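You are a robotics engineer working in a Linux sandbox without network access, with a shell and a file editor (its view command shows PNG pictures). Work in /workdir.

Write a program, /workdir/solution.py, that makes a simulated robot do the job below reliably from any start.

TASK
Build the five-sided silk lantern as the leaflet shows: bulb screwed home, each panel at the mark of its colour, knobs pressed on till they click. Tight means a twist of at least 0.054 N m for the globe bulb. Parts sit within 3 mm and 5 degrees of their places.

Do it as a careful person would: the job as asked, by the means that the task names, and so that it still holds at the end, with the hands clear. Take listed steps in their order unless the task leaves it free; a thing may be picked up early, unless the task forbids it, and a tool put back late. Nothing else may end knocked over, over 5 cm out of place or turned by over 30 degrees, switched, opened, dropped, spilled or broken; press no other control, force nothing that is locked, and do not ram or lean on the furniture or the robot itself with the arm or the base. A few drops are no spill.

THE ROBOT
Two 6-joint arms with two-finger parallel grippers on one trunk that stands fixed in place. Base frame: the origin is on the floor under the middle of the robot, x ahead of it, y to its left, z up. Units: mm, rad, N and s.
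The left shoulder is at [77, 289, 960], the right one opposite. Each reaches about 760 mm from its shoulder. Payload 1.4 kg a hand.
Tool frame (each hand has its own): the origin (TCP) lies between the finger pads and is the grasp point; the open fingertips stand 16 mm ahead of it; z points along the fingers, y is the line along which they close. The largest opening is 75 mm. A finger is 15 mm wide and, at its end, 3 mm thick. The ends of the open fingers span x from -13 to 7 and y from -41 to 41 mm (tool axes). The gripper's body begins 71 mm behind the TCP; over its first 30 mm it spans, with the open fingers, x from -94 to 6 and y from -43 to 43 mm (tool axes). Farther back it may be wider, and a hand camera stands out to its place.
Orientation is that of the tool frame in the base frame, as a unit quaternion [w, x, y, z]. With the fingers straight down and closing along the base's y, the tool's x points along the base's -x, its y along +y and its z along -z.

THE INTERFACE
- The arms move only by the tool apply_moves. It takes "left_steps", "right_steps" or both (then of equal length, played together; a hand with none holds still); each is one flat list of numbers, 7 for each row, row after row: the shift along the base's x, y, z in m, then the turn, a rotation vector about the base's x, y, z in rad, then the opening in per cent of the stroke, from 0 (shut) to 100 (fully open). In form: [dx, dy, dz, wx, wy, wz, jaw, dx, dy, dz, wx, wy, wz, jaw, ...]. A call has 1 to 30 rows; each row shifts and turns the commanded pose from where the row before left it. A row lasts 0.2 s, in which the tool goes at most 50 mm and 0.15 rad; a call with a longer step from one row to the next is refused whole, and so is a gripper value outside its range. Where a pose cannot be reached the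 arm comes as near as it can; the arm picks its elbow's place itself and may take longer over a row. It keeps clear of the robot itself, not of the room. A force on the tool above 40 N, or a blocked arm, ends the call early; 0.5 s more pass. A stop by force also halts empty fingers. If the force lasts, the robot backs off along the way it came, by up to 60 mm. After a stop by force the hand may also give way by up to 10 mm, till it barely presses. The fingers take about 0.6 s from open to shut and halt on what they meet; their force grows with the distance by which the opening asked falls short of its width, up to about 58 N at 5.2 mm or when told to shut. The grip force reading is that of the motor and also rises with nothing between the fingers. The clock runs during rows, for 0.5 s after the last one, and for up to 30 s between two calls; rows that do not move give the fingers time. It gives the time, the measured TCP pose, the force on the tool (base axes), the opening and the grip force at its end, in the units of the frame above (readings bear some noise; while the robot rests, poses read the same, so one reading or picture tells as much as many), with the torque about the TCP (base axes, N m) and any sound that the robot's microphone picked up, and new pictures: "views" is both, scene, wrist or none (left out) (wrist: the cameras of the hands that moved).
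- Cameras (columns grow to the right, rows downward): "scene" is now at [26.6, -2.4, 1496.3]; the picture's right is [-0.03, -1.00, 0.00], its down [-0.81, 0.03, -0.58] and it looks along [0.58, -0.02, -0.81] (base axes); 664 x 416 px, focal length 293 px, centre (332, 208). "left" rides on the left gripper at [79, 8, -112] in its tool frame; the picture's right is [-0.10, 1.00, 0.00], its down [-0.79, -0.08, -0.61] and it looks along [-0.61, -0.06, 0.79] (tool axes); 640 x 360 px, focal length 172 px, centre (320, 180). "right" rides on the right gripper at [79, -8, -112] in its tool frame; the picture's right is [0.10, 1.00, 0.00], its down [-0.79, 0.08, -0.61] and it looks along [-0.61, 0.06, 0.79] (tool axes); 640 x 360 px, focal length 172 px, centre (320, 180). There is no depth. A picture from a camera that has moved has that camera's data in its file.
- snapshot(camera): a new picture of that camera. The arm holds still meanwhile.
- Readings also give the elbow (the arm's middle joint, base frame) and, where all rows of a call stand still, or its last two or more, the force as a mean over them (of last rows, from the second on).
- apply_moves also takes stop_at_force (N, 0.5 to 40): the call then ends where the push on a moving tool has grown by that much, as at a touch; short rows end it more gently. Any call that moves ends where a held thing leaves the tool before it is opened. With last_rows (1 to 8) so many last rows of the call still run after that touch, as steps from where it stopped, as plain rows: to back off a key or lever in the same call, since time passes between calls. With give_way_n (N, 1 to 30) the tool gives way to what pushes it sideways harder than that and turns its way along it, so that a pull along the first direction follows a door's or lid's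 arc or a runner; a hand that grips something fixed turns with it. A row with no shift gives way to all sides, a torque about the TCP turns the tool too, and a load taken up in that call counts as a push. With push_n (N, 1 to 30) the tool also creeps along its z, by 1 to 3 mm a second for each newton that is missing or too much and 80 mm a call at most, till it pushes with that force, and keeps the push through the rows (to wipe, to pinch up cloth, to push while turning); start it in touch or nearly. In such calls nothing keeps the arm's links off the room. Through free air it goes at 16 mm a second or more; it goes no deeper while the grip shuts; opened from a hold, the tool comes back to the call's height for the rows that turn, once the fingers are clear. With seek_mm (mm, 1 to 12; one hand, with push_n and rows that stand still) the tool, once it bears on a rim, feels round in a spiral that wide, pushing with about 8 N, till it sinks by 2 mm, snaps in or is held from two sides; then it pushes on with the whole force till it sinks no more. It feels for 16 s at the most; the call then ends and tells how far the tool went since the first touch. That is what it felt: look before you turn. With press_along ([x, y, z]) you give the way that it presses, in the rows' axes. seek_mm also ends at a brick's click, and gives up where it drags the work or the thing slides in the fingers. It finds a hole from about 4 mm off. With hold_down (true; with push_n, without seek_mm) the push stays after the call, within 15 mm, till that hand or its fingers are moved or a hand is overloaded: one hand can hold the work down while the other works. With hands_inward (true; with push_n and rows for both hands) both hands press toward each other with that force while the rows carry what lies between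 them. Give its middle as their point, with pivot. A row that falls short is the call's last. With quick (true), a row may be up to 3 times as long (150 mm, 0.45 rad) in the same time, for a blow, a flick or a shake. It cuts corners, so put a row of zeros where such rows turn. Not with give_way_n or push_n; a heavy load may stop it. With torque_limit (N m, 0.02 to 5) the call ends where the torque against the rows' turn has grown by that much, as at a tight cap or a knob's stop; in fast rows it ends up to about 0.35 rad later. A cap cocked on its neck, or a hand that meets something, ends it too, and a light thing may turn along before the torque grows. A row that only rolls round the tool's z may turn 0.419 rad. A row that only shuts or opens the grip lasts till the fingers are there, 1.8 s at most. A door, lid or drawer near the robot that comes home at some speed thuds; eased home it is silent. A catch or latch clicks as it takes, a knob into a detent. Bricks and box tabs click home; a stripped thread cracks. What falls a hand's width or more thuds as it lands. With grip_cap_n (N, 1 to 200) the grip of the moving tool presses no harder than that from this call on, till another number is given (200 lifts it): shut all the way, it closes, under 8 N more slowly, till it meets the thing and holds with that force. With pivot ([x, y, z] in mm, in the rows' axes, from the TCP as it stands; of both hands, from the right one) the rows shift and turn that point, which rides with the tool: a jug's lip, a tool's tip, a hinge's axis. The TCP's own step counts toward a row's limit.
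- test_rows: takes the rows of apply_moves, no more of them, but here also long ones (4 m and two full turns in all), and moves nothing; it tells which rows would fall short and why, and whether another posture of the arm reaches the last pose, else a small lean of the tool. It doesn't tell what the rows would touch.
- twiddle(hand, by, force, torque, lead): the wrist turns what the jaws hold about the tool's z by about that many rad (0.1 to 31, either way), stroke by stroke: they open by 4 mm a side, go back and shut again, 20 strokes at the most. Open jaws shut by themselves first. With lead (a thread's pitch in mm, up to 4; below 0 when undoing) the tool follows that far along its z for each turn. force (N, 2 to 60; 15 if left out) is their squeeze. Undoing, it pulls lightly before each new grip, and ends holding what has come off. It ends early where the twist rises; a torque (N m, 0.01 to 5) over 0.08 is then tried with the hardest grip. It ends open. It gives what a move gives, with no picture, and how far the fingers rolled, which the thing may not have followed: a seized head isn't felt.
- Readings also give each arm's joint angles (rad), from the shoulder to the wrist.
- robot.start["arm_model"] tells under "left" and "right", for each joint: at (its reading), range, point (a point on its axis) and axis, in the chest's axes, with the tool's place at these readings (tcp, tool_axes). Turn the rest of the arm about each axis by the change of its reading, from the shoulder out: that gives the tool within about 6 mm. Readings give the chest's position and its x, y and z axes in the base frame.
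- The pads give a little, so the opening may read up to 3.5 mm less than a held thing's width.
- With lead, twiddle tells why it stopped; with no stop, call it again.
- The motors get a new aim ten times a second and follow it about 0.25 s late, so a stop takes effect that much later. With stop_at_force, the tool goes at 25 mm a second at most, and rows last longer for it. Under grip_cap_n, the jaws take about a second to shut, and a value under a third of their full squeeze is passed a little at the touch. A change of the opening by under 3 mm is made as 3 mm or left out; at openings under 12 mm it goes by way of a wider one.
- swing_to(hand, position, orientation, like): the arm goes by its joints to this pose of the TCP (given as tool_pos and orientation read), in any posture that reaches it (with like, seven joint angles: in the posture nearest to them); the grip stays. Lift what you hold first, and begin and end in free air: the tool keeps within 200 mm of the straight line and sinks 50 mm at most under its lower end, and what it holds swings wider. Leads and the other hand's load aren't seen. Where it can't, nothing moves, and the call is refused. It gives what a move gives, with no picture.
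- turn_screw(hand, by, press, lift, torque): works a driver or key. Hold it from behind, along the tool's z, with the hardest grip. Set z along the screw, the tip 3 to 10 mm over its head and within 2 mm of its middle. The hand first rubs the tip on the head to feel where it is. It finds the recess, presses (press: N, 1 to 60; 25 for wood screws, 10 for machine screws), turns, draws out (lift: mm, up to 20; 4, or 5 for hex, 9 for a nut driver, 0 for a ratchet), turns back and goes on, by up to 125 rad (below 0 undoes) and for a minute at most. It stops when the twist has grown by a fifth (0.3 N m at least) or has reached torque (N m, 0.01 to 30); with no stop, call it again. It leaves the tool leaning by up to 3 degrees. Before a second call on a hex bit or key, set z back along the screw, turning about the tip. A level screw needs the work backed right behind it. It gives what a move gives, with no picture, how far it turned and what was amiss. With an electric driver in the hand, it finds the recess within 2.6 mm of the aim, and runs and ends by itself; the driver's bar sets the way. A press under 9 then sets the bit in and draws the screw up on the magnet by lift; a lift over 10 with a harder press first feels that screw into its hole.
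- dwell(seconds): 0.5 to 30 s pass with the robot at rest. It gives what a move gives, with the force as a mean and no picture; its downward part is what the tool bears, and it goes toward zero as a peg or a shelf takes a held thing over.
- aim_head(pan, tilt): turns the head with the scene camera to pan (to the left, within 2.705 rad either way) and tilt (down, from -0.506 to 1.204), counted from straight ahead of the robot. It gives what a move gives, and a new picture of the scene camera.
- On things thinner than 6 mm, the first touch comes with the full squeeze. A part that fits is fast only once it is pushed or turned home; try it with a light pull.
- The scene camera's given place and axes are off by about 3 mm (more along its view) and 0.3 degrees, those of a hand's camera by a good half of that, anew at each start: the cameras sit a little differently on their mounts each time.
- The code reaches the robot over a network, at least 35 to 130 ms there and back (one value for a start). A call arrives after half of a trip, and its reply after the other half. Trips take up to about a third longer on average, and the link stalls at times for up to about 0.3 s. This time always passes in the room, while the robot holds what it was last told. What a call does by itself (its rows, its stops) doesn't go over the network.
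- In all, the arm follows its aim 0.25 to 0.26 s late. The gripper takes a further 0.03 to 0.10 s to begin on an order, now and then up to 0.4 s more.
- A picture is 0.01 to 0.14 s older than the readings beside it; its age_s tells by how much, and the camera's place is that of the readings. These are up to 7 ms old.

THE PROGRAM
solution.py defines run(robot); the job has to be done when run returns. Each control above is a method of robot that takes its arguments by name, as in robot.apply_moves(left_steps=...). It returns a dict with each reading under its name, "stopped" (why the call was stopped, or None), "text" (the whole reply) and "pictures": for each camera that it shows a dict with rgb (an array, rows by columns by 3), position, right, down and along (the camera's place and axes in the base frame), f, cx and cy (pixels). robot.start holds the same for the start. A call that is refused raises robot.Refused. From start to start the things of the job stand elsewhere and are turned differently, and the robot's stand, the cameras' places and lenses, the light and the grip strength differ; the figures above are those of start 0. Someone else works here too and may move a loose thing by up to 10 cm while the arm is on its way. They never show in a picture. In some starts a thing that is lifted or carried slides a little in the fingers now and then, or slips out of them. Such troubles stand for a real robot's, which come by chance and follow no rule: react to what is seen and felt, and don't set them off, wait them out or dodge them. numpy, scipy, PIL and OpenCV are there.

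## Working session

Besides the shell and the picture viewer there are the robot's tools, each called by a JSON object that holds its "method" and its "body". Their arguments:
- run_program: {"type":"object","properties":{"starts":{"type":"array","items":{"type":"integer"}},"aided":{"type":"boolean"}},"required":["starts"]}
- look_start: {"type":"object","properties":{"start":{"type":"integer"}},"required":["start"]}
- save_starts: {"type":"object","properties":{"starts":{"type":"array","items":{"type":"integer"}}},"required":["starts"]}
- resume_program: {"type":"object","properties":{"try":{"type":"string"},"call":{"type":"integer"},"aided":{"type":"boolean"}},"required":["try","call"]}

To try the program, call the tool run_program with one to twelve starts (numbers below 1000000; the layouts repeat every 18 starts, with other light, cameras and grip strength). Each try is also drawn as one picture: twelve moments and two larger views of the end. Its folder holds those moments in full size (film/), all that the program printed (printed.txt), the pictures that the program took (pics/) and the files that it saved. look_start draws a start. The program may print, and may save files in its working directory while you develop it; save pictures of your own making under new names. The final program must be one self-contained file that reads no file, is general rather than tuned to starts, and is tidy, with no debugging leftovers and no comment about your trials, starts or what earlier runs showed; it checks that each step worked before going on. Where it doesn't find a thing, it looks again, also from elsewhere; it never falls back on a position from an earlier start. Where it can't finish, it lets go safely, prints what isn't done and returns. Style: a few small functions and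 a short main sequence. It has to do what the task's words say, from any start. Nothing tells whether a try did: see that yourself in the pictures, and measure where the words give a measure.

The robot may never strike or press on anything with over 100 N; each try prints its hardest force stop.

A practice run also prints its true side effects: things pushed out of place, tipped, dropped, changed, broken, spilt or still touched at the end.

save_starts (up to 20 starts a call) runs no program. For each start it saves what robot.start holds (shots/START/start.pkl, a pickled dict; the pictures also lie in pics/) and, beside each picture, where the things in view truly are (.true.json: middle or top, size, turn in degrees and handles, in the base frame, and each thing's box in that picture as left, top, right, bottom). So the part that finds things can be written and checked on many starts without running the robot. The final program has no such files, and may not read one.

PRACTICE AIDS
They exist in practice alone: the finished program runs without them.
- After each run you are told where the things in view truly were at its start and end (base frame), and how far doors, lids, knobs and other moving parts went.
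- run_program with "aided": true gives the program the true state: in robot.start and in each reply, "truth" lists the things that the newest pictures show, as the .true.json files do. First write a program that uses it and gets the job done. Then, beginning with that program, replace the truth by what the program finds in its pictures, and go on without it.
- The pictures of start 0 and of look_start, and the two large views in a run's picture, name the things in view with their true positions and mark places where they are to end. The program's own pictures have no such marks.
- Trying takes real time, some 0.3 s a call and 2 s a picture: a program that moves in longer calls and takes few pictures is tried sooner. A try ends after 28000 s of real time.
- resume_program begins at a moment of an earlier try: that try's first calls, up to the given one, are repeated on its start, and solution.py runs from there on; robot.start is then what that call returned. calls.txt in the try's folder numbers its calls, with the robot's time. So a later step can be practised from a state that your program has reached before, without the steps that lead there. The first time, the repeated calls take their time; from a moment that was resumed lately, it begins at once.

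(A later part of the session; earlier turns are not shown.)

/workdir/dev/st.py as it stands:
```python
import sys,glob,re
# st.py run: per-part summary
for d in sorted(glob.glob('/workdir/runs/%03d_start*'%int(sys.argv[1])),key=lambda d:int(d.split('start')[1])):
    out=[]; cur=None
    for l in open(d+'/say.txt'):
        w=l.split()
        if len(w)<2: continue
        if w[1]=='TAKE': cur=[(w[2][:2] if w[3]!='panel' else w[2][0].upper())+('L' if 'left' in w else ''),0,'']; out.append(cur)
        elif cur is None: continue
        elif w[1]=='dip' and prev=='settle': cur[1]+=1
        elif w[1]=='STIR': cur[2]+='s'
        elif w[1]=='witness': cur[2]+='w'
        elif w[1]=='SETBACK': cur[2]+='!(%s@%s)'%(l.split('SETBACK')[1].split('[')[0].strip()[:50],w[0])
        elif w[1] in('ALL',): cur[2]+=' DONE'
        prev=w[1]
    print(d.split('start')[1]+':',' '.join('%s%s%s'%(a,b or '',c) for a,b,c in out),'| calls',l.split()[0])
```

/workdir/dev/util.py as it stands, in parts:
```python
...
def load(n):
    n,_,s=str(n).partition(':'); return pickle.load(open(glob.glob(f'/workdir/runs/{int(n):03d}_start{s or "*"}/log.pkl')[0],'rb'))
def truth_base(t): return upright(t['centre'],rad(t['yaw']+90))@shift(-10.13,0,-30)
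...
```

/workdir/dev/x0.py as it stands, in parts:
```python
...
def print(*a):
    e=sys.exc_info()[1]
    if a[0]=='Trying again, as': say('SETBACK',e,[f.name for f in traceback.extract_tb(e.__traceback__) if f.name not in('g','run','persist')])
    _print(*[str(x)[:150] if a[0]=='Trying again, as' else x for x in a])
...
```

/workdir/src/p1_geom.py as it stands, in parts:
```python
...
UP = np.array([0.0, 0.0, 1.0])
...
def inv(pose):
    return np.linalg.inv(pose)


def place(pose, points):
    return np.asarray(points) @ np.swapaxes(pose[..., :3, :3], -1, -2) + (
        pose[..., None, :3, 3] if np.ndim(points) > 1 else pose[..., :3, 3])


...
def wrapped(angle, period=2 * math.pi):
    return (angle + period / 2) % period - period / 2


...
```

```bash
cd /workdir && python dev/st.py 38; sed -n 1,110p runs/038_start3/say.txt | cut -c1-150
```

```text
2: buL1 po1 po1 po1 po1 po1 Y4ssssssw B2sss G3w R1 P1 ri!(the ring is not where it was@577) riL1 kn1!(the knob does not click@653)!(the ring is not where it was@658)!(the ring is not where it was@662)!(the ring is not where it was@666) | calls 666
3: buL25!(the bulb does not go in@192)!(the bulb does not go in@341)!(the bulb is not home@417) bu!(the bulb is not where it was@421) | calls 421
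6: buL1 po1 po1 po3w po1 po1 Y1 B1 G1 R1 P1 ri!(the base is not where it was@484)!(the base is nowhere to be seen@501)!(the ring slipped@503)!(the ring slipped@505) | calls 505
10: buL1 po1 po1 po1 po1 po1 Y1 B2 G1 R1 P1 riL2 knL!(the left arm was stopped: stopped in row 3 (left h@517) knL1!(the left arm was stopped: stopped in row 6 (left h@552) kn1!(the knob does not click@591)!(the right arm was stopped: stopped in row 3 (right@593) | calls 593
5 [('base', np.float32(0.58)), ('ring', np.float32(0.7)), ('panel rack', np.float32(0.19)), ('post rack', np.float32(0.24)), ('bulb', np.float32(0.79)
5 CHECKPOINT survey
7   calibrate left 89 0.86 [0.0 -0.1 -0.7 -0.0 0.0 -0.0]
7     l see base 230/0.69 [-7.9 22.0 -2.9 0.1 4.2 3.7] 
10   calibrate right 99 0.95 [-2.9 -2.6 -1.2 0.1 -0.0 -0.0]
10     r see base 319/0.96 [1.6 15.7 -1.6 3.2 -0.4 -0.2] 
10    truth
11 CHECKPOINT s0
11 ['blue', 'red', 'yellow', 'green', 'purple'] ['panel', 'panel', 'panel', 'panel', 'panel']
13     r see base 294/0.99 [-0.7 0.8 -0.8 0.1 0.0 -0.0] 
15     r see base 287/0.98 [0.2 0.3 0.3 0.1 -0.1 -0.1] 
19     r see base 263/0.96 [-0.7 -0.5 1.0 0.2 -0.0 -7.6] 
21     r see base 267/0.97 [-0.4 0.4 0.6 0.3 0.1 -0.1] 
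25     r see base 291/0.96 [1.6 -2.3 1.1 -0.4 -0.3 -0.2] 
25     r see base 292/0.97 [-0.0 0.0 1.2 -0.0 -0.1 -0.0] 
25    truth base [10.1 0.0 30.0] y-90 t0;
26 CHECKPOINT s1
26 TAKE bulb left cost 0.7 lean 20 50 [316.1 253.6 745.6]
29     l see bulb 36/0.97 [15.6 -8.5 0.8 -0.1 -0.5 -1.5] 
31     l see bulb 59/0.98 [2.6 2.2 0.8 -0.0 -0.3 3.8] 
36   gripped 39.4 [-1.0 0.0 -2.3 0.0 0.1 0.0] F [-0.1 0.2 0.5]
38     l held bulb 37/0.90 [-0.5 -0.1 2.1 0.0 0.6 0.0] 
40     l see base 171/0.86 [-2.6 -3.1 -2.4 0.9 1.0 -0.5] 
40     l held bulb 30/0.73 [-0.1 -0.3 1.3 0.1 0.5 0.0] 
44    glide [0.3 2.0 14.2 0.3 -0.3 -0.0] F [-0.2 2.1 0.3] o 39.4
45     l see base 178/0.94 [-0.3 -0.9 0.7 0.4 0.8 -0.2] 
45     l held bulb 36/0.88 [-0.1 -0.2 1.3 0.0 0.5 0.0] 
49    settle [-0.2 -1.8 12.4 -1.4 0.0 0.1] F [0.5 1.9 0.4] o 39.4
50    dip [-0.2 -0.0 7.7 -0.8 0.0 0.1] F [-0.8 1.8 0.3] o 39.4
53    dip [-2.6 2.5 5.3 -0.1 1.1 0.0] F [0.8 2.5 3.3] o 39.4
56    dip [-2.1 2.5 9.5 -0.3 1.3 -0.0] F [0.7 -1.1 -1.1] o 39.4
57    glide [0.4 1.2 11.9 0.2 0.1 0.1] F [-0.5 1.8 0.1] o 39.4
58     l see base 186/0.96 [-0.1 -0.5 0.3 0.2 0.3 -0.0] 
58     l held bulb 30/0.73 [-0.8 0.3 -0.1 -0.1 -0.2 -0.0] 
65    settle [1.5 -2.9 12.2 -1.2 -0.2 0.1] F [0.3 0.1 0.1] o 39.4
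68    dip [1.3 -1.0 8.2 -0.6 -0.1 0.0] F [-0.5 2.1 1.8] o 39.4
71    dip [-1.7 0.5 7.4 -0.1 1.3 0.0] F [0.2 2.5 4.3] o 39.4
74    dip [-1.9 0.3 10.1 -0.3 1.5 0.0] F [1.3 -1.7 -0.1] o 39.4
75    glide [1.4 0.7 10.1 0.2 -0.0 0.1] F [0.2 -0.4 -1.2] o 39.4
76    glide [0.4 0.4 34.0 0.2 -0.2 0.2] F [-0.1 0.0 0.0] o 39.4
77     l see base 172/0.91 [0.6 0.3 0.9 0.0 0.1 0.0] 
77     l held bulb 30/0.73 [-0.3 -0.2 1.3 0.0 0.4 0.0] 
77    settle [-1.0 0.4 32.0 0.2 0.1 0.0] F [-0.1 0.0 0.0] o 39.4
78    glide [-0.9 -1.4 16.8 -0.3 0.0 0.0] F [-0.2 0.9 0.6] o 39.4
79     l see base 178/0.95 [-0.5 1.1 -1.4 0.2 0.3 -0.0] 
79     l held bulb 33/0.80 [-0.2 -0.0 0.9 -0.0 0.3 -0.0] 
80    settle [-1.6 -3.8 16.2 -1.0 0.1 0.0] F [0.3 -0.2 0.5] o 39.4
81    dip [-2.1 -0.9 7.8 -0.2 0.4 0.0] F [0.8 1.3 1.8] o 39.4
83    dip [-4.5 0.2 7.5 0.2 1.5 -0.0] F [-0.8 2.9 3.8] o 39.4
86    dip [-4.7 -0.8 10.0 -0.1 1.7 -0.0] F [1.1 -2.6 -0.8] o 39.4
87    glide [-1.1 1.9 9.5 0.8 0.7 0.2] F [0.4 -1.3 -0.8] o 39.4
88     l see base 189/0.97 [0.3 -1.7 1.3 -0.2 -0.0 -0.1] 
88     l held bulb 30/0.73 [-0.3 0.0 0.1 -0.0 -0.0 -0.0] 
89    settle [1.4 0.4 8.6 0.1 0.3 0.0] F [0.2 0.3 -0.7] o 39.4
90    dip [1.7 -0.2 7.4 -0.1 0.2 -0.0] F [0.2 2.4 0.1] o 39.4
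92    dip [-0.1 0.7 6.4 0.2 1.0 -0.0] F [0.3 2.0 3.6] o 39.4
95    dip [-0.2 0.8 10.1 0.1 1.7 -0.2] F [-0.5 -1.5 -0.9] o 39.4
96    glide [0.8 -1.0 14.2 -0.1 0.3 0.3] F [0.1 -1.4 -0.6] o 39.4
97     l see base 183/0.95 [-0.1 0.8 -0.2 0.1 0.2 0.1] 
97     l held bulb 29/0.71 [-0.5 -0.1 1.0 0.0 0.2 0.0] 
100    settle [0.4 -3.4 12.5 -0.9 -0.0 -0.0] F [-0.3 0.0 -2.1] o 39.4
103    dip [-0.0 -1.6 8.0 -0.3 0.2 -0.0] F [-0.2 2.9 2.5] o 39.4
106    dip [-3.9 0.6 7.3 0.4 1.9 -0.1] F [1.4 1.6 3.9] o 39.4
107    dip [-4.1 0.4 10.2 0.2 2.2 -0.2] F [0.2 -0.9 1.2] o 39.4
108    glide [-1.0 1.9 9.8 0.7 0.8 -0.1] F [0.4 -0.6 0.1] o 39.4
109    glide [1.3 -0.2 35.8 0.0 -0.3 0.4] F [0.0 -0.2 -1.6] o 39.4
110     l see base 187/0.92 [0.1 0.4 0.2 0.0 0.1 0.0] 
110     l held bulb 26/0.63 [-0.2 0.0 0.1 -0.0 -0.0 -0.0] 
110    settle [1.1 -0.3 35.4 -0.0 -0.3 0.4] F [0.0 -0.2 -1.6] o 39.4
111    glide [0.2 -2.0 17.4 -0.6 -0.3 0.2] F [0.8 0.1 0.2] o 39.4
112     l see base 188/0.93 [-0.6 0.5 -1.0 0.1 0.1 -0.1] 
112     l held bulb 30/0.73 [0.0 0.0 0.2 -0.0 0.1 -0.0] 
119    settle [3.3 -3.1 13.1 -1.3 -0.3 0.1] F [-0.6 1.1 -0.1] o 39.4
122    dip [1.9 -1.0 9.2 -0.6 0.3 0.2] F [0.3 1.5 3.2] o 39.4
125    dip [-2.1 1.2 8.5 0.1 2.1 0.1] F [0.0 3.1 5.1] o 39.4
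128    dip [-2.4 0.8 10.0 -0.0 2.3 -0.0] F [-0.3 0.2 -0.3] o 39.4
129    glide [0.1 2.0 10.3 0.4 0.3 0.1] F [-0.2 -0.2 -1.2] o 39.4
130     l see base 192/0.95 [0.6 -1.1 1.1 -0.1 -0.0 0.1] 
130     l held bulb 33/0.80 [-0.1 0.0 0.1 -0.0 0.0 -0.0] 
133    settle [1.7 -2.6 10.0 -0.7 -0.1 0.1] F [-0.5 0.2 -0.6] o 39.4
136    dip [1.7 -1.4 8.2 -0.3 -0.1 0.2] F [0.6 0.1 2.1] o 39.4
138    dip [-1.6 -0.1 7.7 0.1 1.4 0.0] F [0.1 3.5 4.0] o 39.4
141    dip [-1.8 -0.2 10.0 0.0 1.6 0.0] F [0.2 -0.1 -0.6] o 39.4
142    glide [-0.9 1.3 10.2 0.5 0.4 -0.1] F [-1.0 0.5 -1.3] o 39.4
143     l see base 187/0.96 [0.2 -0.1 -0.0 0.0 -0.0 -0.0] 
143     l held bulb 30/0.73 [-0.5 -0.1 1.2 0.0 0.2 0.0] 
150    settle [0.5 1.7 8.8 0.6 0.2 -0.1] F [0.2 -0.2 -1.2] o 39.4
151    dip [0.7 2.0 7.5 0.8 0.1 -0.1] F [0.6 3.5 0.9] o 39.4
153    dip [-1.7 3.6 6.8 1.3 1.2 -0.1] F [0.9 4.4 4.2] o 39.4
156    dip [-1.8 3.5 10.1 1.3 1.7 -0.2] F [0.9 -0.5 -1.1] o 39.4
157    glide [-1.5 3.2 10.1 1.2 1.5 -0.2] F [-0.2 -0.9 -1.0] o 39.4
158    glide [-0.0 -1.2 37.0 0.0 0.0 0.3] F [-0.1 0.8 -1.3] o 39.4
159     l see base 184/0.92 [-0.0 0.5 -0.0 0.1 0.1 0.0] 
159     l held bulb 27/0.66 [-0.5 -0.2 1.2 0.1 0.2 0.0] 
160    settle [-0.4 -1.1 35.6 -0.0 0.0 0.2] F [0.4 -1.3 -0.8] o 39.4
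161    glide [-0.2 -2.3 16.9 -0.9 -0.0 0.1] F [-0.2 -0.4 1.7] o 39.4
162     l see base 188/0.92 [-0.1 0.7 -1.2 0.1 0.1 -0.1] 
162     l held bulb 30/0.73 [-0.2 -0.0 1.2 -0.0 0.4 0.0] 
169    settle [2.4 -2.9 15.2 -0.9 0.4 0.1] F [-0.8 0.7 0.2] o 39.4
172    dip [1.9 -1.1 8.2 -0.1 0.6 0.2] F [-0.4 2.8 1.9] o 39.4
174    dip [-1.2 0.7 7.7 0.5 2.0 0.1] F [0.5 2.3 4.2] o 39.4
177    dip [-1.6 0.2 9.8 0.3 2.3 0.1] F [0.1 0.7 -0.8] o 39.4
178    glide [-0.8 0.8 10.1 0.3 0.4 -0.0] F [0.1 1.1 -1.0] o 39.4
179     l see base 199/0.96 [0.3 -1.2 1.2 -0.1 -0.1 -0.0] 
179     l held bulb 32/0.78 [-0.2 0.1 0.1 -0.0 -0.0 -0.0] 
186    settle [-0.4 -3.6 9.5 -0.8 -0.0 0.0] F [-0.8 -0.3 -1.7] o 39.4
187    dip [-0.4 -2.3 7.9 -0.2 -0.0 0.1] F [-0.2 2.4 1.9] o 39.4
190    dip [-4.9 -2.3 7.1 0.2 1.9 -0.0] F [-0.0 3.3 3.5] o 39.4
192    dip [-5.3 -2.7 10.0 0.1 2.3 -0.0] F [0.6 -0.3 0.2] o 39.4
192 SETBACK the bulb does not go in ['set_bulb', 'build_in', 'bring', 'put', 'enter']
```

```bash
cd /workdir && cat dev/util.py dev/ov.py dev/dry.py
```

```text
import sys,glob,pickle,os,json,time
_src=''.join(open(f).read() for f in sorted(glob.glob('/workdir/src/p*.py')))
exec(compile(_src,'src','exec'))
np.set_printoptions(precision=2,suppress=True,linewidth=180)
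def overlay(pic,items,sc=3,box=None,gamma=0.7,rad=6):
    im=cv2.resize((255*(pic.rgb[:,:,::-1]/255.)**gamma).astype(np.uint8),None,fx=sc,fy=sc,interpolation=cv2.INTER_CUBIC)
    for k,P in enumerate(items):
        if isinstance(P,tuple): P=P[0].outline(P[1],pic.eye,P[2] if len(P)>2 else ())[0]
        for u in pic.pixels(np.array(P,float).reshape(-1,3)):
            if np.all(np.abs(u)<5000): cv2.circle(im,tuple(((u+.5)*sc*8-4).astype(int)),rad,[(0,255,0),(0,0,255),(255,255,0),(255,0,255)][k%4],-1,cv2.LINE_AA,3)
    if box is not None: box=[int(max(b,0)) for b in box]; im=im[box[1]*sc:box[3]*sc,box[0]*sc:box[2]*sc]
    return im
def sheet(ims,cols,name='/workdir/tmp/a.png'):
    H=max(i.shape[0] for i in ims); W=max(i.shape[1] for i in ims); rows=(len(ims)+cols-1)//cols
    g=np.zeros((rows*H,cols*W,3),np.uint8)
    for k,i in enumerate(ims): g[k//cols*H:k//cols*H+i.shape[0],k%cols*W:k%cols*W+i.shape[1]]=i
    cv2.imwrite(name,g)
def load(n):
    n,_,s=str(n).partition(':'); return pickle.load(open(glob.glob(f'/workdir/runs/{int(n):03d}_start{s or "*"}/log.pkl')[0],'rb'))
def truth_base(t): return upright(t['centre'],rad(t['yaw']+90))@shift(-10.13,0,-30)
def shots(n):
    out=[]
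    last={}
    for r in load(n):
        last.update({k:v for k,v in r.items() if k.endswith('opening')})
        if 'cam' in r:
            p=Picture(r['pictures'][r['arm']]); p.pose=r['cam']; p.r=r; p.tool=r['tool']; p.occ=gripper_shape(last[r['arm']+'_opening']).solids(r['tool'],1.0); out.append(p)
    return out
def fitparams(fn,par,views,free,reaches=(3,2,1.5,1.5,1.2,1.2),sig=(3,3,3,2,2,2),verbose=True):
    """views: list of [pic, pose, others]; poses are refitted (weak prior); par dict; free names"""
    n=len(free); exp=[v[1].copy() for v in views]
    for reach in reaches:
        H=np.eye(n)*1e-2; g=np.zeros(n); keepers=[]; tot=0; ok=0; ss=0
        S=fn(**par); Sd=[fn(**{**par,k:par[k]+1e-3}) for k in free]
        for v,e in zip(views,exp):
            pic,P,oth=v; pts,tan,lay=S.outline(P,pic.eye,oth); px,nr=pic.outward(pts,tan); keep=pic.contains(px)
            D=[]
            for s in Sd:
                p2=s.outline(P,pic.eye,oth)[0]
                if len(p2)!=len(pts):
                    from scipy.spatial import cKDTree; p2=p2[cKDTree(p2).query(pts)[1]]
                D.append((((pic.pixels(p2)-px)*nr).sum(1)/1e-3).clip(-20,20))
            D=np.array(D).T[keep]
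            f=Fit.__new__(Fit); f.pose=P; A,gap,ql=f.measure(pic,oth,S,reach)
            w=(ql>0.08)/(1+(gap/(0.4*reach))**2)**2/0.25
            pr=np.linalg.inv(spread(sig)); Hpp=A.T*w@A+pr; bp=A.T@(w*gap)+pr@twist_to(P,e); Hpd=A.T*w@D
            Hi=np.linalg.inv(Hpp); H+=D.T*w@D-Hpd.T@Hi@Hpd; g+=D.T@(w*gap)-Hpd.T@Hi@bp; keepers.append((Hi,bp,Hpd))
            good=(ql>0.08)&(np.abs(gap)<0.6); tot+=len(gap); ok+=good.sum(); ss+=(gap[good]**2).sum()
        d=np.linalg.solve(H,g)
        for k,x in zip(free,d): par[k]+=x
        for v,(Hi,bp,Hpd) in zip(views,keepers): v[1]=nudged(v[1],Hi@(bp-Hpd@d))
    if verbose: print({k:(round(float(par[k]),2),round(float(s),2)) for k,s in zip(free,np.sqrt(np.diag(np.linalg.inv(H))))},ok,tot,round((ss/max(ok,1))**.5,2))
    return par
def probe(pic,pts):
    px=pic.pixels(np.array(pts,float)).round().astype(int); return np.array(tones(cv2.blur(pic.rgb,(3,3))[px[:,1],px[:,0]])).T

def picture_of(r,cam=None):
    d=dict(list(r['pictures'].values())[0]); d['rgb']=cv2.imdecode(d['rgb'],1); p=Picture(d)
    if cam is not None: p.pose=cam
    return p
def cases(run,key=''):
    for r in load(run):
        for c in r.get('refit',[]):
            if key in c['tag']:
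                get=lambda n: globals()[n] if isinstance(n,str) else globals()[n[0]][n[1]]
                yield dict(c,n=r['n'],pic=picture_of(r,c['cam']),shape=Group(*[(get(n),at) for n,at in c['members']]),others=[o.astype(float) for o in c['others']],truth=r.get('truth'))
if os.path.exists('/workdir/tmp/a.png'): os.remove('/workdir/tmp/a.png')
def ck_room(run,tag):
    import io,zlib,base64
    L=load(run); st=[r['ck'][tag] for r in L if tag in r.get('ck',{})][-1]
    named={k:v for k,v in globals().items() if isinstance(v,(Shape,Kind))}; named.update({('PANELS',c):s for c,s in PANELS.items()}); named.update(robot=None,reply=None,none=None)
    class U(pickle.Unpickler):
        def persistent_load(s,k): return globals()[k[1]] if k[0]=='class' else named[k]
    return U(io.BytesIO(zlib.decompress(base64.b85decode(st[1])))).load()
from util import *
# ov.py run[:start] cols scale box|- call[n|e]...   n: no overlay, e: expected too
Lg=load(sys.argv[1]); box=None if sys.argv[4]=='-' else [int(x) for x in sys.argv[4].split(',')]; sc=int(sys.argv[3]); ims=[]
for c in sys.argv[5:]:
    r=[r for r in Lg if r.get('n',0)<=int(c.rstrip('ne')) and r['pictures']][-1]; rgb=cv2.imdecode(list(r['pictures'].values())[0]['rgb'],1)
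    im=cv2.resize((255*(rgb[:,:,::-1]/255.)**.75).astype(np.uint8),None,fx=sc,fy=sc,interpolation=cv2.INTER_CUBIC)
    for k,(n,px,ex) in enumerate(r.get('fits',[]) if 'n' not in c else []):
        for P,col in ([(ex,(255,255,255))] if 'e' in c else [])+[(px,[(0,255,0),(0,0,255),(255,255,0),(255,0,255)][k%4])]:
            for u in P:
                if np.all(np.abs(u)<5000): cv2.circle(im,tuple(((u+.5)*sc*8-4).astype(int)),6,col,-1,cv2.LINE_AA,3)
    if box: im=im[box[1]*sc:box[3]*sc,box[0]*sc:box[2]*sc].copy()
    cv2.putText(im,str(r['n']),(5,15),0,.5,(0,255,255)); ims.append(im)
sheet(ims,int(sys.argv[2]))
# dry.py S..: whole job on an ideal kinematic robot, vision stubbed; checks logic and planning
from a33 import *
import util,traceback
class Dry:
    Refused=KeyError
    def __init__(s,room,start):
        s.room,s.start,s.n,s.turns=room,start,0,0; s.q={}; s.cmd={}; s.op={'left':75.,'right':75.}; s.worst=(99,'')
        for a in room.arms: s.q[a.name]=a.q.copy(); s.cmd[a.name]=forward(a.side,a.q)
    def reply(s,**more):
        s.n+=1; r=dict(stopped=None,text='click',pictures=s.start['pictures'])
        for a in s.room.arms:
            q=s.q[a.name]; r.update({a.name+'_joint angles':np.insert(q,2,0),a.name+'_tool_pos':forward(a.side,q)[:3,3],a.name+'_opening':s.op[a.name],a.name+'_wrist_force':[0,0,0],a.name+'_wrist_torque':[0,0,.2*(s.turns>4)]})
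        return r
    def apply_moves(s,**k):
        for a in s.room.arms:
            for row in np.reshape(k.get(a.name+'_steps',[]),(-1,7)):
                s.cmd[a.name]=nudged(s.cmd[a.name],row[:6]*[1e3,1e3,1e3,1,1,1]); aim=inverse(a.side,s.cmd[a.name])
                s.q[a.name]=np.clip(s.q[a.name],aim-.8*SLACK[1],aim-.8*SLACK[0]); s.op[a.name]=row[6]*.75
                if row[6]==0:
                    t=min((t for t in s.room.things if t.kind),key=lambda t:t.shape.distance(t.pose,(a.pose@shift(z=8))[None,:3,3])[0]) if not a.held else a.held
                    s.op[a.name]=t.kind.width
        if k.get('grip_cap_n')==8: s.turns+=1
        return s.reply()
    def swing_to(s,hand,like,**k):
        a=getattr(s.room,hand); s.q[hand]=np.delete(like,2); s.cmd[hand]=forward(a.side,s.q[hand]); return s.reply()
    def snapshot(s,**k): return s.reply()
    def aim_head(s,**k): return s.reply()
def desc(m):
    l=lambda P: '%d'%round(math.degrees(math.acos(np.clip(-(P@m.grasp)[2,2],-1,1))))
    return '%s%.1f(%s>%s)'%(m.arm.name[0],m.cost,l(m.start),l(m.end))
def held(s,arm,*a): arm.hold_doubt=np.eye(6); return True
Arm.calibrate=lambda s: None; Room.see=lambda *a,**k: True; Room.see_held=held
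_take=util.take; OUT=[]
def take(room,part,m): OUT.append(part.name[:2]+':'+desc(m)); _take(room,part,m)
util.take=take
if __name__=='__main__':
  for s in map(int,sys.argv[1:]):
    t=time.time(); room=saved_room(s); marks=room.marks; names=[p.name.split()[0] for p in room.panels]; d=Dry(room,room.robot.start); room.robot=room.left.robot=room.right.robot=d; room.parked=set(); OUT.clear()
    for p in room.panels: p.play=(0.5,1,0.3,3,0.2,1)
    ans=[marks,names]; util.matched=lambda v: ans.pop(0)
    for f in STEPS:
        try: f(room)
        except Setback as e: OUT.append('!!%s %s'%(e,[f.name for f in traceback.extract_tb(e.__traceback__)][1:])); break
    print(s,*OUT,'calls',d.n,'%ds'%(time.time()-t),flush=True)
```

```bash
cd /workdir/dev && cat > a60.py <<'E'
from util import *
# a60.py run:start key : held-part estimate vs truth, relative to the base
L=load(sys.argv[1]); key=sys.argv[2]
for r in L:
    R=r.get('refit',[]); b=[c for c in R if 'see base' in c['tag']]; h=[c for c in R if 'held' in c['tag'] and key in c['tag']]
    if not(b and h): continue
    T=r.get('truth') or []; tb=[t for t in T if 'base' in t['name']]; tp=[t for t in T if key in t['name']]
    if not(tb and tp): print(r['n'],'no truth',[t['name'] for t in T]); continue
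    B=truth_base(tb[0]); est=inv(b[0]['pose'])@h[0]['pose']
    tp=min(tp,key=lambda t:np.linalg.norm(np.array(t['centre'])-h[0]['pose'][:3,3]))
    c=place(inv(B),np.array(tp['centre'])); cz=float(sys.argv[3])
    e=place(est,cz*UP)-c; cam=inv(b[0]['pose'])@h[0]['cam']
    print(r['n'],'err base',e,'in cam',cam[:3,:3].T@e,'tilt est %.1f true %s'%(math.degrees(math.acos(min(est[2,2],1))),tp.get('tilt')),tp['centre'],tp.get('size'))
E
python a60.py 38:3 bulb 32.5 | head -40
```

```text
40 err base [3.99 3.64 3.26] in cam [ 1.28  4.2  -4.53] tilt est 3.0 true 17 [332.0, -132.0, 858.0] [41.0, 41.0, 65.0]
45 err base [-0.77  2.19 -1.25] in cam [ 2.59 -0.16  0.46] tilt est 1.4 true 15 [333.0, -135.0, 837.0] [41.0, 41.0, 65.0]
58 err base [-0.09  3.14  0.61] in cam [ 2.73  0.47 -1.6 ] tilt est 0.5 true 15 [335.0, -137.0, 834.0] [41.0, 41.0, 65.0]
77 err base [-0.37  1.44  0.08] in cam [ 1.39 -0.08 -0.52] tilt est 0.1 true 14 [334.0, -139.0, 855.0] [41.0, 41.0, 65.0]
79 err base [-0.53  1.13  0.78] in cam [ 0.91 -0.38 -1.09] tilt est 1.0 true 15 [336.0, -141.0, 842.0] [41.0, 41.0, 65.0]
88 err base [-0.76  3.7  -0.4 ] in cam [ 3.73  0.1  -0.72] tilt est 1.2 true 13 [335.0, -137.0, 831.0] [41.0, 41.0, 65.0]
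97 err base [-1.36  2.35  1.63] in cam [ 1.98 -1.02 -2.25] tilt est 0.7 true 15 [338.0, -140.0, 836.0] [41.0, 41.0, 65.0]
110 err base [-0.74  2.74  2.25] in cam [ 2.03 -0.36 -2.98] tilt est 0.4 true 15 [337.0, -139.0, 857.0] [41.0, 41.0, 65.0]
112 err base [-0.23  2.74  2.37] in cam [ 1.82  0.13 -3.13] tilt est 1.0 true 15 [338.0, -141.0, 841.0] [41.0, 41.0, 65.0]
130 err base [-1.24  3.71  1.  ] in cam [ 3.44 -0.54 -2.05] tilt est 0.6 true 14 [335.0, -137.0, 831.0] [41.0, 41.0, 65.0]
143 err base [-1.09  2.42  1.06] in cam [ 2.18 -0.67 -1.72] tilt est 0.9 true 14 [335.0, -139.0, 832.0] [41.0, 41.0, 65.0]
159 err base [-1.9   1.91  1.94] in cam [ 1.62 -1.62 -2.4 ] tilt est 0.3 true 15 [338.0, -140.0, 858.0] [41.0, 41.0, 65.0]
162 err base [-1.4   2.05  1.43] in cam [ 1.76 -1.05 -2.01] tilt est 1.2 true 16 [338.0, -141.0, 841.0] [41.0, 41.0, 65.0]
179 err base [-1.07  3.64 -0.53] in cam [ 3.79 -0.21 -0.57] tilt est 0.7 true 14 [336.0, -138.0, 832.0] [41.0, 41.0, 65.0]
197 err base [-1.64  1.91  0.83] in cam [ 1.89 -1.24 -1.4 ] tilt est 0.7 true 16 [339.0, -139.0, 860.0] [41.0, 41.0, 65.0]
200 err base [-1.83  1.98  1.84] in cam [ 1.66 -1.47 -2.39] tilt est 1.1 true 16 [340.0, -141.0, 840.0] [41.0, 41.0, 65.0]
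213 err base [-2.4   2.88 -0.78] in cam [ 3.45 -1.64 -0.09] tilt est 1.0 true 15 [337.0, -140.0, 832.0] [41.0, 41.0, 65.0]
227 err base [-2.64  2.72  0.47] in cam [ 3.01 -1.98 -1.29] tilt est 0.5 true 15 [339.0, -139.0, 856.0] [41.0, 41.0, 65.0]
230 err base [-1.53  1.95  2.34] in cam [ 1.43 -1.18 -2.86] tilt est 0.7 true 16 [339.0, -140.0, 838.0] [41.0, 41.0, 65.0]
241 err base [-2.63  2.65  0.16] in cam [ 3.03 -1.98 -0.92] tilt est 1.3 true 15 [336.0, -140.0, 832.0] [41.0, 41.0, 65.0]
254 err base [-3.03  2.34  0.41] in cam [ 2.76 -2.45 -1.1 ] tilt est 1.3 true 15 [337.0, -139.0, 832.0] [41.0, 41.0, 65.0]
269 err base [-2.39  2.34  1.79] in cam [ 2.21 -1.85 -2.47] tilt est 0.4 true 16 [338.0, -139.0, 853.0] [41.0, 41.0, 65.0]
271 err base [-2.96  1.94  3.17] in cam [ 1.5  -2.53 -3.73] tilt est 0.7 true 17 [341.0, -141.0, 839.0] [41.0, 41.0, 65.0]
282 err base [-3.47  2.9  -0.67] in cam [ 3.68 -2.69 -0.3 ] tilt est 1.0 true 16 [339.0, -140.0, 832.0] [41.0, 41.0, 65.0]
297 err base [-3.03  2.3   1.05] in cam [ 2.53 -2.43 -1.8 ] tilt est 0.9 true 17 [338.0, -140.0, 832.0] [41.0, 41.0, 65.0]
311 err base [-3.41  3.    1.83] in cam [ 3.04 -2.61 -2.82] tilt est 0.1 true 18 [341.0, -140.0, 856.0] [41.0, 41.0, 65.0]
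314 err base [-2.71  1.69  2.27] in cam [ 1.47 -2.24 -2.86] tilt est 1.0 true 19 [341.0, -141.0, 840.0] [41.0, 41.0, 65.0]
329 err base [-3.55  3.07 -0.01] in cam [ 3.67 -2.74 -1.04] tilt est 0.7 true 18 [338.0, -139.0, 832.0] [41.0, 41.0, 65.0]
346 err base [-4.93  1.62 -0.33] in cam [ 2.68 -4.42 -0.53] tilt est 0.7 true 19 [341.0, -140.0, 860.0] [41.0, 41.0, 65.0]
350 err base [-4.28  0.66 -0.26] in cam [ 1.66 -3.99 -0.32] tilt est 0.8 true 20 [342.0, -140.0, 842.0] [41.0, 41.0, 65.0]
361 err base [-3.25  3.13 -0.75] in cam [ 3.87 -2.41 -0.39] tilt est 0.7 true 20 [341.0, -139.0, 832.0] [41.0, 41.0, 65.0]
374 err base [-4.95  2.66  1.68] in cam [ 3.11 -4.1  -2.82] tilt est 0.1 true 21 [342.0, -139.0, 856.0] [41.0, 41.0, 65.0]
377 err base [-3.98  1.82  3.01] in cam [ 1.64 -3.31 -3.81] tilt est 1.2 true 22 [343.0, -141.0, 840.0] [41.0, 41.0, 65.0]
388 err base [-4.72  2.58 -1.09] in cam [ 3.79 -3.96 -0.02] tilt est 1.4 true 21 [339.0, -140.0, 832.0] [41.0, 41.0, 65.0]
402 err base [-4.47  2.01  2.23] in cam [ 2.24 -3.75 -3.15] tilt est 0.5 true 22 [341.0, -140.0, 830.0] [41.0, 41.0, 65.0]
```

```bash
cd /workdir/dev && cat > t.py <<'E'
from util import *
L=load('38:3')
for r in L[:48]:
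    tp=[t for t in r.get('truth') or [] if 'bulb' in t['name']]
    if tp and r['n']>24: print(r['n'],r['call'],tp[0]['centre'],tp[0]['yaw'],tp[0].get('tilt'))
print(tp)
E
python t.py; python ov.py 38:3 2 4 240,90,400,230 31 38 45 45n
```

```text
25 snapshot [302.0, 276.0, 756.0] -57.0 69
26 dwell [302.0, 276.0, 756.0] -57.0 69
27 apply_moves [302.0, 276.0, 756.0] -57.0 69
28 apply_moves [302.0, 276.0, 756.0] -57.0 69
29 snapshot [302.0, 276.0, 756.0] -57.0 69
30 apply_moves [302.0, 276.0, 756.0] -57.0 69
31 snapshot [302.0, 276.0, 756.0] -57.0 69
32 apply_moves [301.0, 275.0, 756.0] -25.0 70
33 apply_moves [301.0, 275.0, 756.0] -25.0 70
34 apply_moves [301.0, 275.0, 756.0] -25.0 70
35 apply_moves [301.0, 275.0, 756.0] -25.0 70
36 apply_moves [301.0, 275.0, 756.0] -23.0 70
37 apply_moves [302.0, 275.0, 807.0] -24.0 70
38 snapshot [302.0, 275.0, 807.0] -23.0 70
39 apply_moves [332.0, -132.0, 858.0] 66.0 17
40 snapshot [332.0, -132.0, 858.0] 66.0 17
41 apply_moves [337.0, -136.0, 861.0] 67.0 18
42 apply_moves [336.0, -137.0, 860.0] 67.0 18
43 apply_moves [335.0, -137.0, 860.0] 67.0 18
44 apply_moves [333.0, -135.0, 837.0] 67.0 15
45 snapshot [333.0, -135.0, 837.0] 67.0 15
46 apply_moves [336.0, -138.0, 838.0] 67.0 16
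47 apply_moves [335.0, -138.0, 838.0] 67.0 16
[{'name': 'globe bulb', 'centre': [335.0, -138.0, 838.0], 'size': [41.0, 41.0, 65.0], 'yaw': 67.0, 'tilt': 16, 'foot_top_z': [800.0, 876.0]}]
```

View /workdir/tmp/a.png

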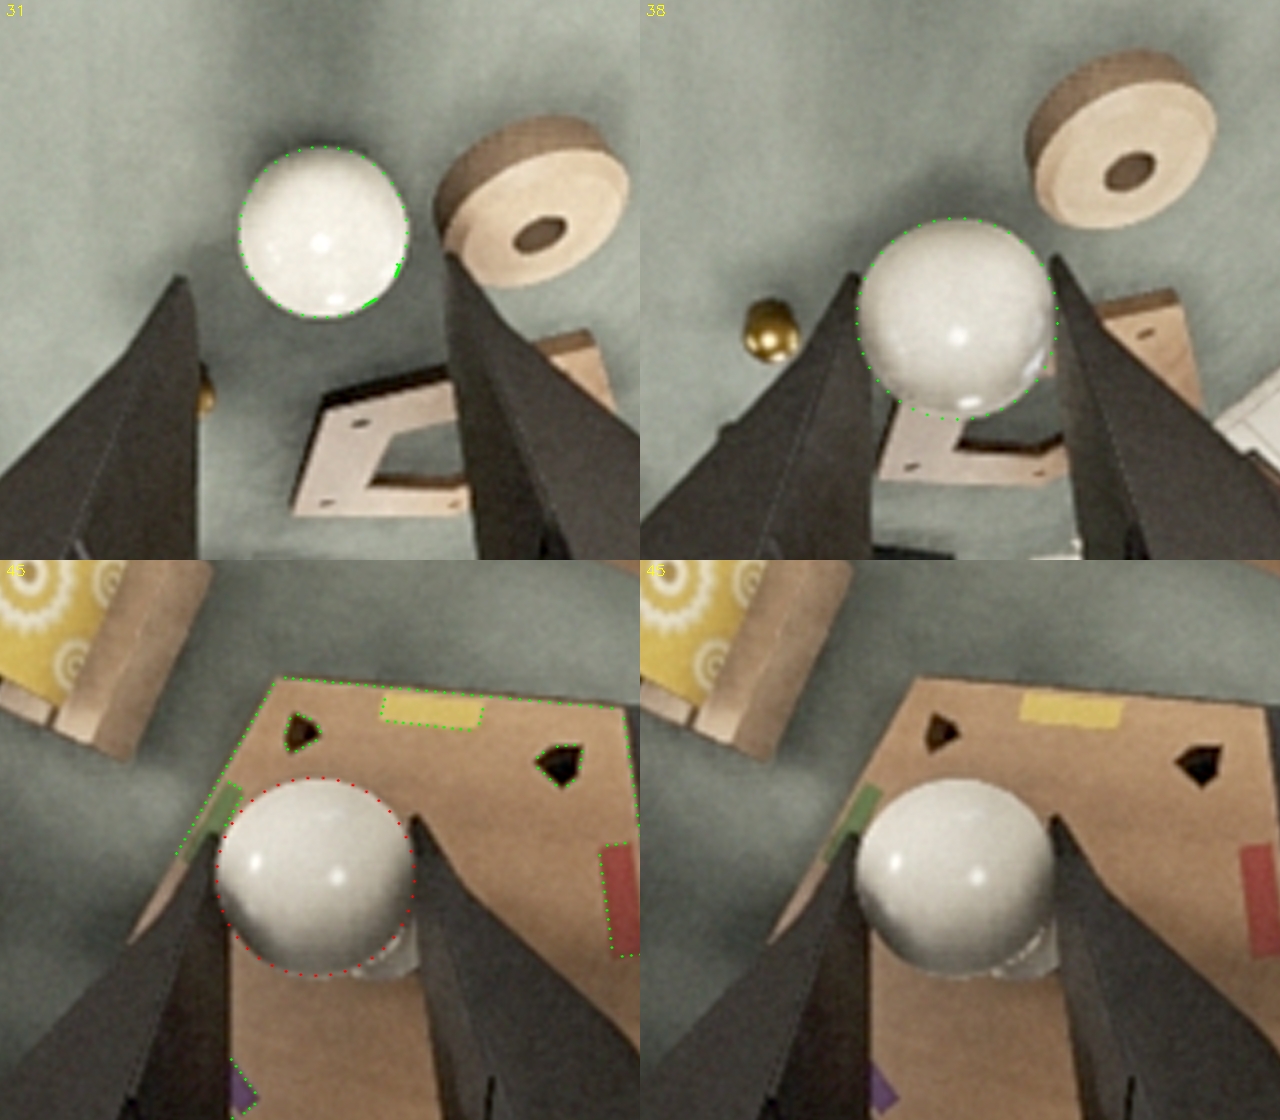

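```bash
cd /workdir/dev && cat > a61.py <<'E'
from util import *
# a61.py runs.. : jumps of things that no hand is near
for run in sys.argv[1:]:
  for d in sorted(glob.glob('/workdir/runs/%03d_start*/log.pkl'%int(run))):
    L=pickle.load(open(d,'rb')); last={}; tp={}; op={}
    for r in L:
        for a in('left','right'):
            if a+'_tool_pos' in r: tp[a]=np.array(r[a+'_tool_pos']); op[a]=r[a+'_opening']
        for t in r.get('truth') or []:
            c=np.array(t['centre']); k=t['name']
            if k in last:
                n0,c0,y0,t0,tp0,op0=last[k]; dy=wrapped(t['yaw']-y0,360)
                a=min(tp,key=lambda a:np.linalg.norm(tp[a]-c))
                heldlike=(np.linalg.norm(tp[a]-c)<95 and min(op[a],op0[a])<41 ) or any(np.linalg.norm(tp0[b]-c0)<95 and op0[b]<41 for b in tp0) 
                if (np.linalg.norm(c-c0)>4 or abs(dy)>8) and not heldlike and r['n']-n0<3 and 'base' not in k and sum(u['name']==k for u in r['truth'])==1:
                    print(d.split('/')[-2],n0,r['n'],k,c0,'->',c,'dyaw %.0f'%dy,'tilt',t0,t.get('tilt'),'hand dist %.0f -> %.0f'%(np.linalg.norm(tp0[a]-c0),np.linalg.norm(tp[a]-c)),op[a])
            last[k]=(r['n'],c,t['yaw'],t.get('tilt'),dict(tp),dict(op))
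E
python a61.py 31 32 33 34 35 36 37 38 | cut -c1-220 | head -60; cat ../runs/038_start3/calls.txt | sed -n 28,36p | cut -c1-300; ls ../runs/038_start3
```

```text
031_start2 299 300 red silk panel [ 377. -494.  801.] -> [ 378. -500.  801.] dyaw 0 tilt 3 2 hand dist 133 -> 138 33.2
031_start2 299 300 green silk panel [ 377. -458.  801.] -> [ 378. -465.  801.] dyaw 0 tilt 3 3 hand dist 105 -> 109 33.2
031_start2 299 300 purple silk panel [ 378. -525.  801.] -> [ 379. -536.  801.] dyaw 0 tilt 3 1 hand dist 161 -> 170 33.2
031_start2 317 318 red silk panel [ 379. -506.  801.] -> [ 379. -513.  801.] dyaw 0 tilt 4 1 hand dist 126 -> 134 24.0
031_start2 317 318 purple silk panel [ 381. -542.  801.] -> [ 381. -549.  801.] dyaw 0 tilt 4 1 hand dist 158 -> 166 24.0
034_start1 336 337 globe bulb [ 373. -113.  818.] -> [ 373. -139.  818.] dyaw -18 tilt 0 0 hand dist 643 -> 96 65.6
037_start2 458 459 yellow silk panel [ 358. -101.  830.] -> [ 358. -105.  829.] dyaw -1 tilt 3 0 hand dist 166 -> 168 3.2
037_start2 605 606 yellow silk panel [ 359. -100.  830.] -> [ 357. -104.  829.] dyaw -1 tilt 4 0 hand dist 166 -> 171 3.2
037_start2 1088 1089 yellow silk panel [ 358. -100.  830.] -> [ 358. -104.  829.] dyaw -1 tilt 4 0 hand dist 163 -> 163 3.2
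037_start2 1101 1102 yellow silk panel [ 359. -100.  830.] -> [ 357. -104.  829.] dyaw -1 tilt 4 0 hand dist 163 -> 165 3.2
037_start2 1112 1113 yellow silk panel [ 358. -104.  829.] -> [ 361. -101.  831.] dyaw 0 tilt 0 5 hand dist 167 -> 167 3.2
037_start2 1113 1114 yellow silk panel [ 361. -101.  831.] -> [ 358. -104.  829.] dyaw 0 tilt 5 0 hand dist 167 -> 190 3.2
037_start2 1113 1114 green silk panel [ 290. -123.  830.] -> [ 293. -127.  829.] dyaw 1 tilt 3 0 hand dist 194 -> 212 3.2
037_start2 1131 1132 yellow silk panel [ 359. -100.  830.] -> [ 357. -104.  829.] dyaw -1 tilt 4 1 hand dist 136 -> 139 75.0
037_start2 1143 1144 green silk panel [ 292. -126.  829.] -> [ 289. -124.  832.] dyaw -2 tilt 1 4 hand dist 161 -> 158 75.0
037_start2 1144 1145 green silk panel [ 289. -124.  832.] -> [ 293. -126.  829.] dyaw 2 tilt 4 0 hand dist 158 -> 160 75.0
037_start2 1212 1213 yellow silk panel [ 358. -100.  830.] -> [ 357. -104.  829.] dyaw -1 tilt 4 0 hand dist 134 -> 137 75.0
038_start2 573 574 five-sided crown ring [462.  75. 745.] -> [463. 127. 745.] dyaw -1 tilt 0 0 hand dist 95 -> 123 54.0
038_start2 574 575 five-sided crown ring [463. 127. 745.] -> [463. 132. 745.] dyaw 0 tilt 0 0 hand dist 123 -> 126 54.0
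038_start2 656 657 green silk panel [ 293. -116.  830.] -> [ 290. -112.  831.] dyaw -1 tilt 1 4 hand dist 142 -> 163 17.6
038_start3 31 32 globe bulb [302. 276. 756.] -> [301. 275. 756.] dyaw 32 tilt 69 70 hand dist 49 -> 20 54.0
038_start6 497 498 blue silk panel [ 286. -168.  829.] -> [ 283. -171.  829.] dyaw 0 tilt 0 4 hand dist 104 -> 104 34.1
28 81.6 s apply_moves
29 81.7 s snapshot
30 83.2 s apply_moves
31 83.3 s snapshot
32 85.3 s apply_moves
33 86.3 s apply_moves
34 87.3 s apply_moves
35 88.3 s apply_moves
36 90.7 s apply_moves
calls.txt
film
film.png
log.pkl
pics
printed.txt
say.txt
solution.py
```

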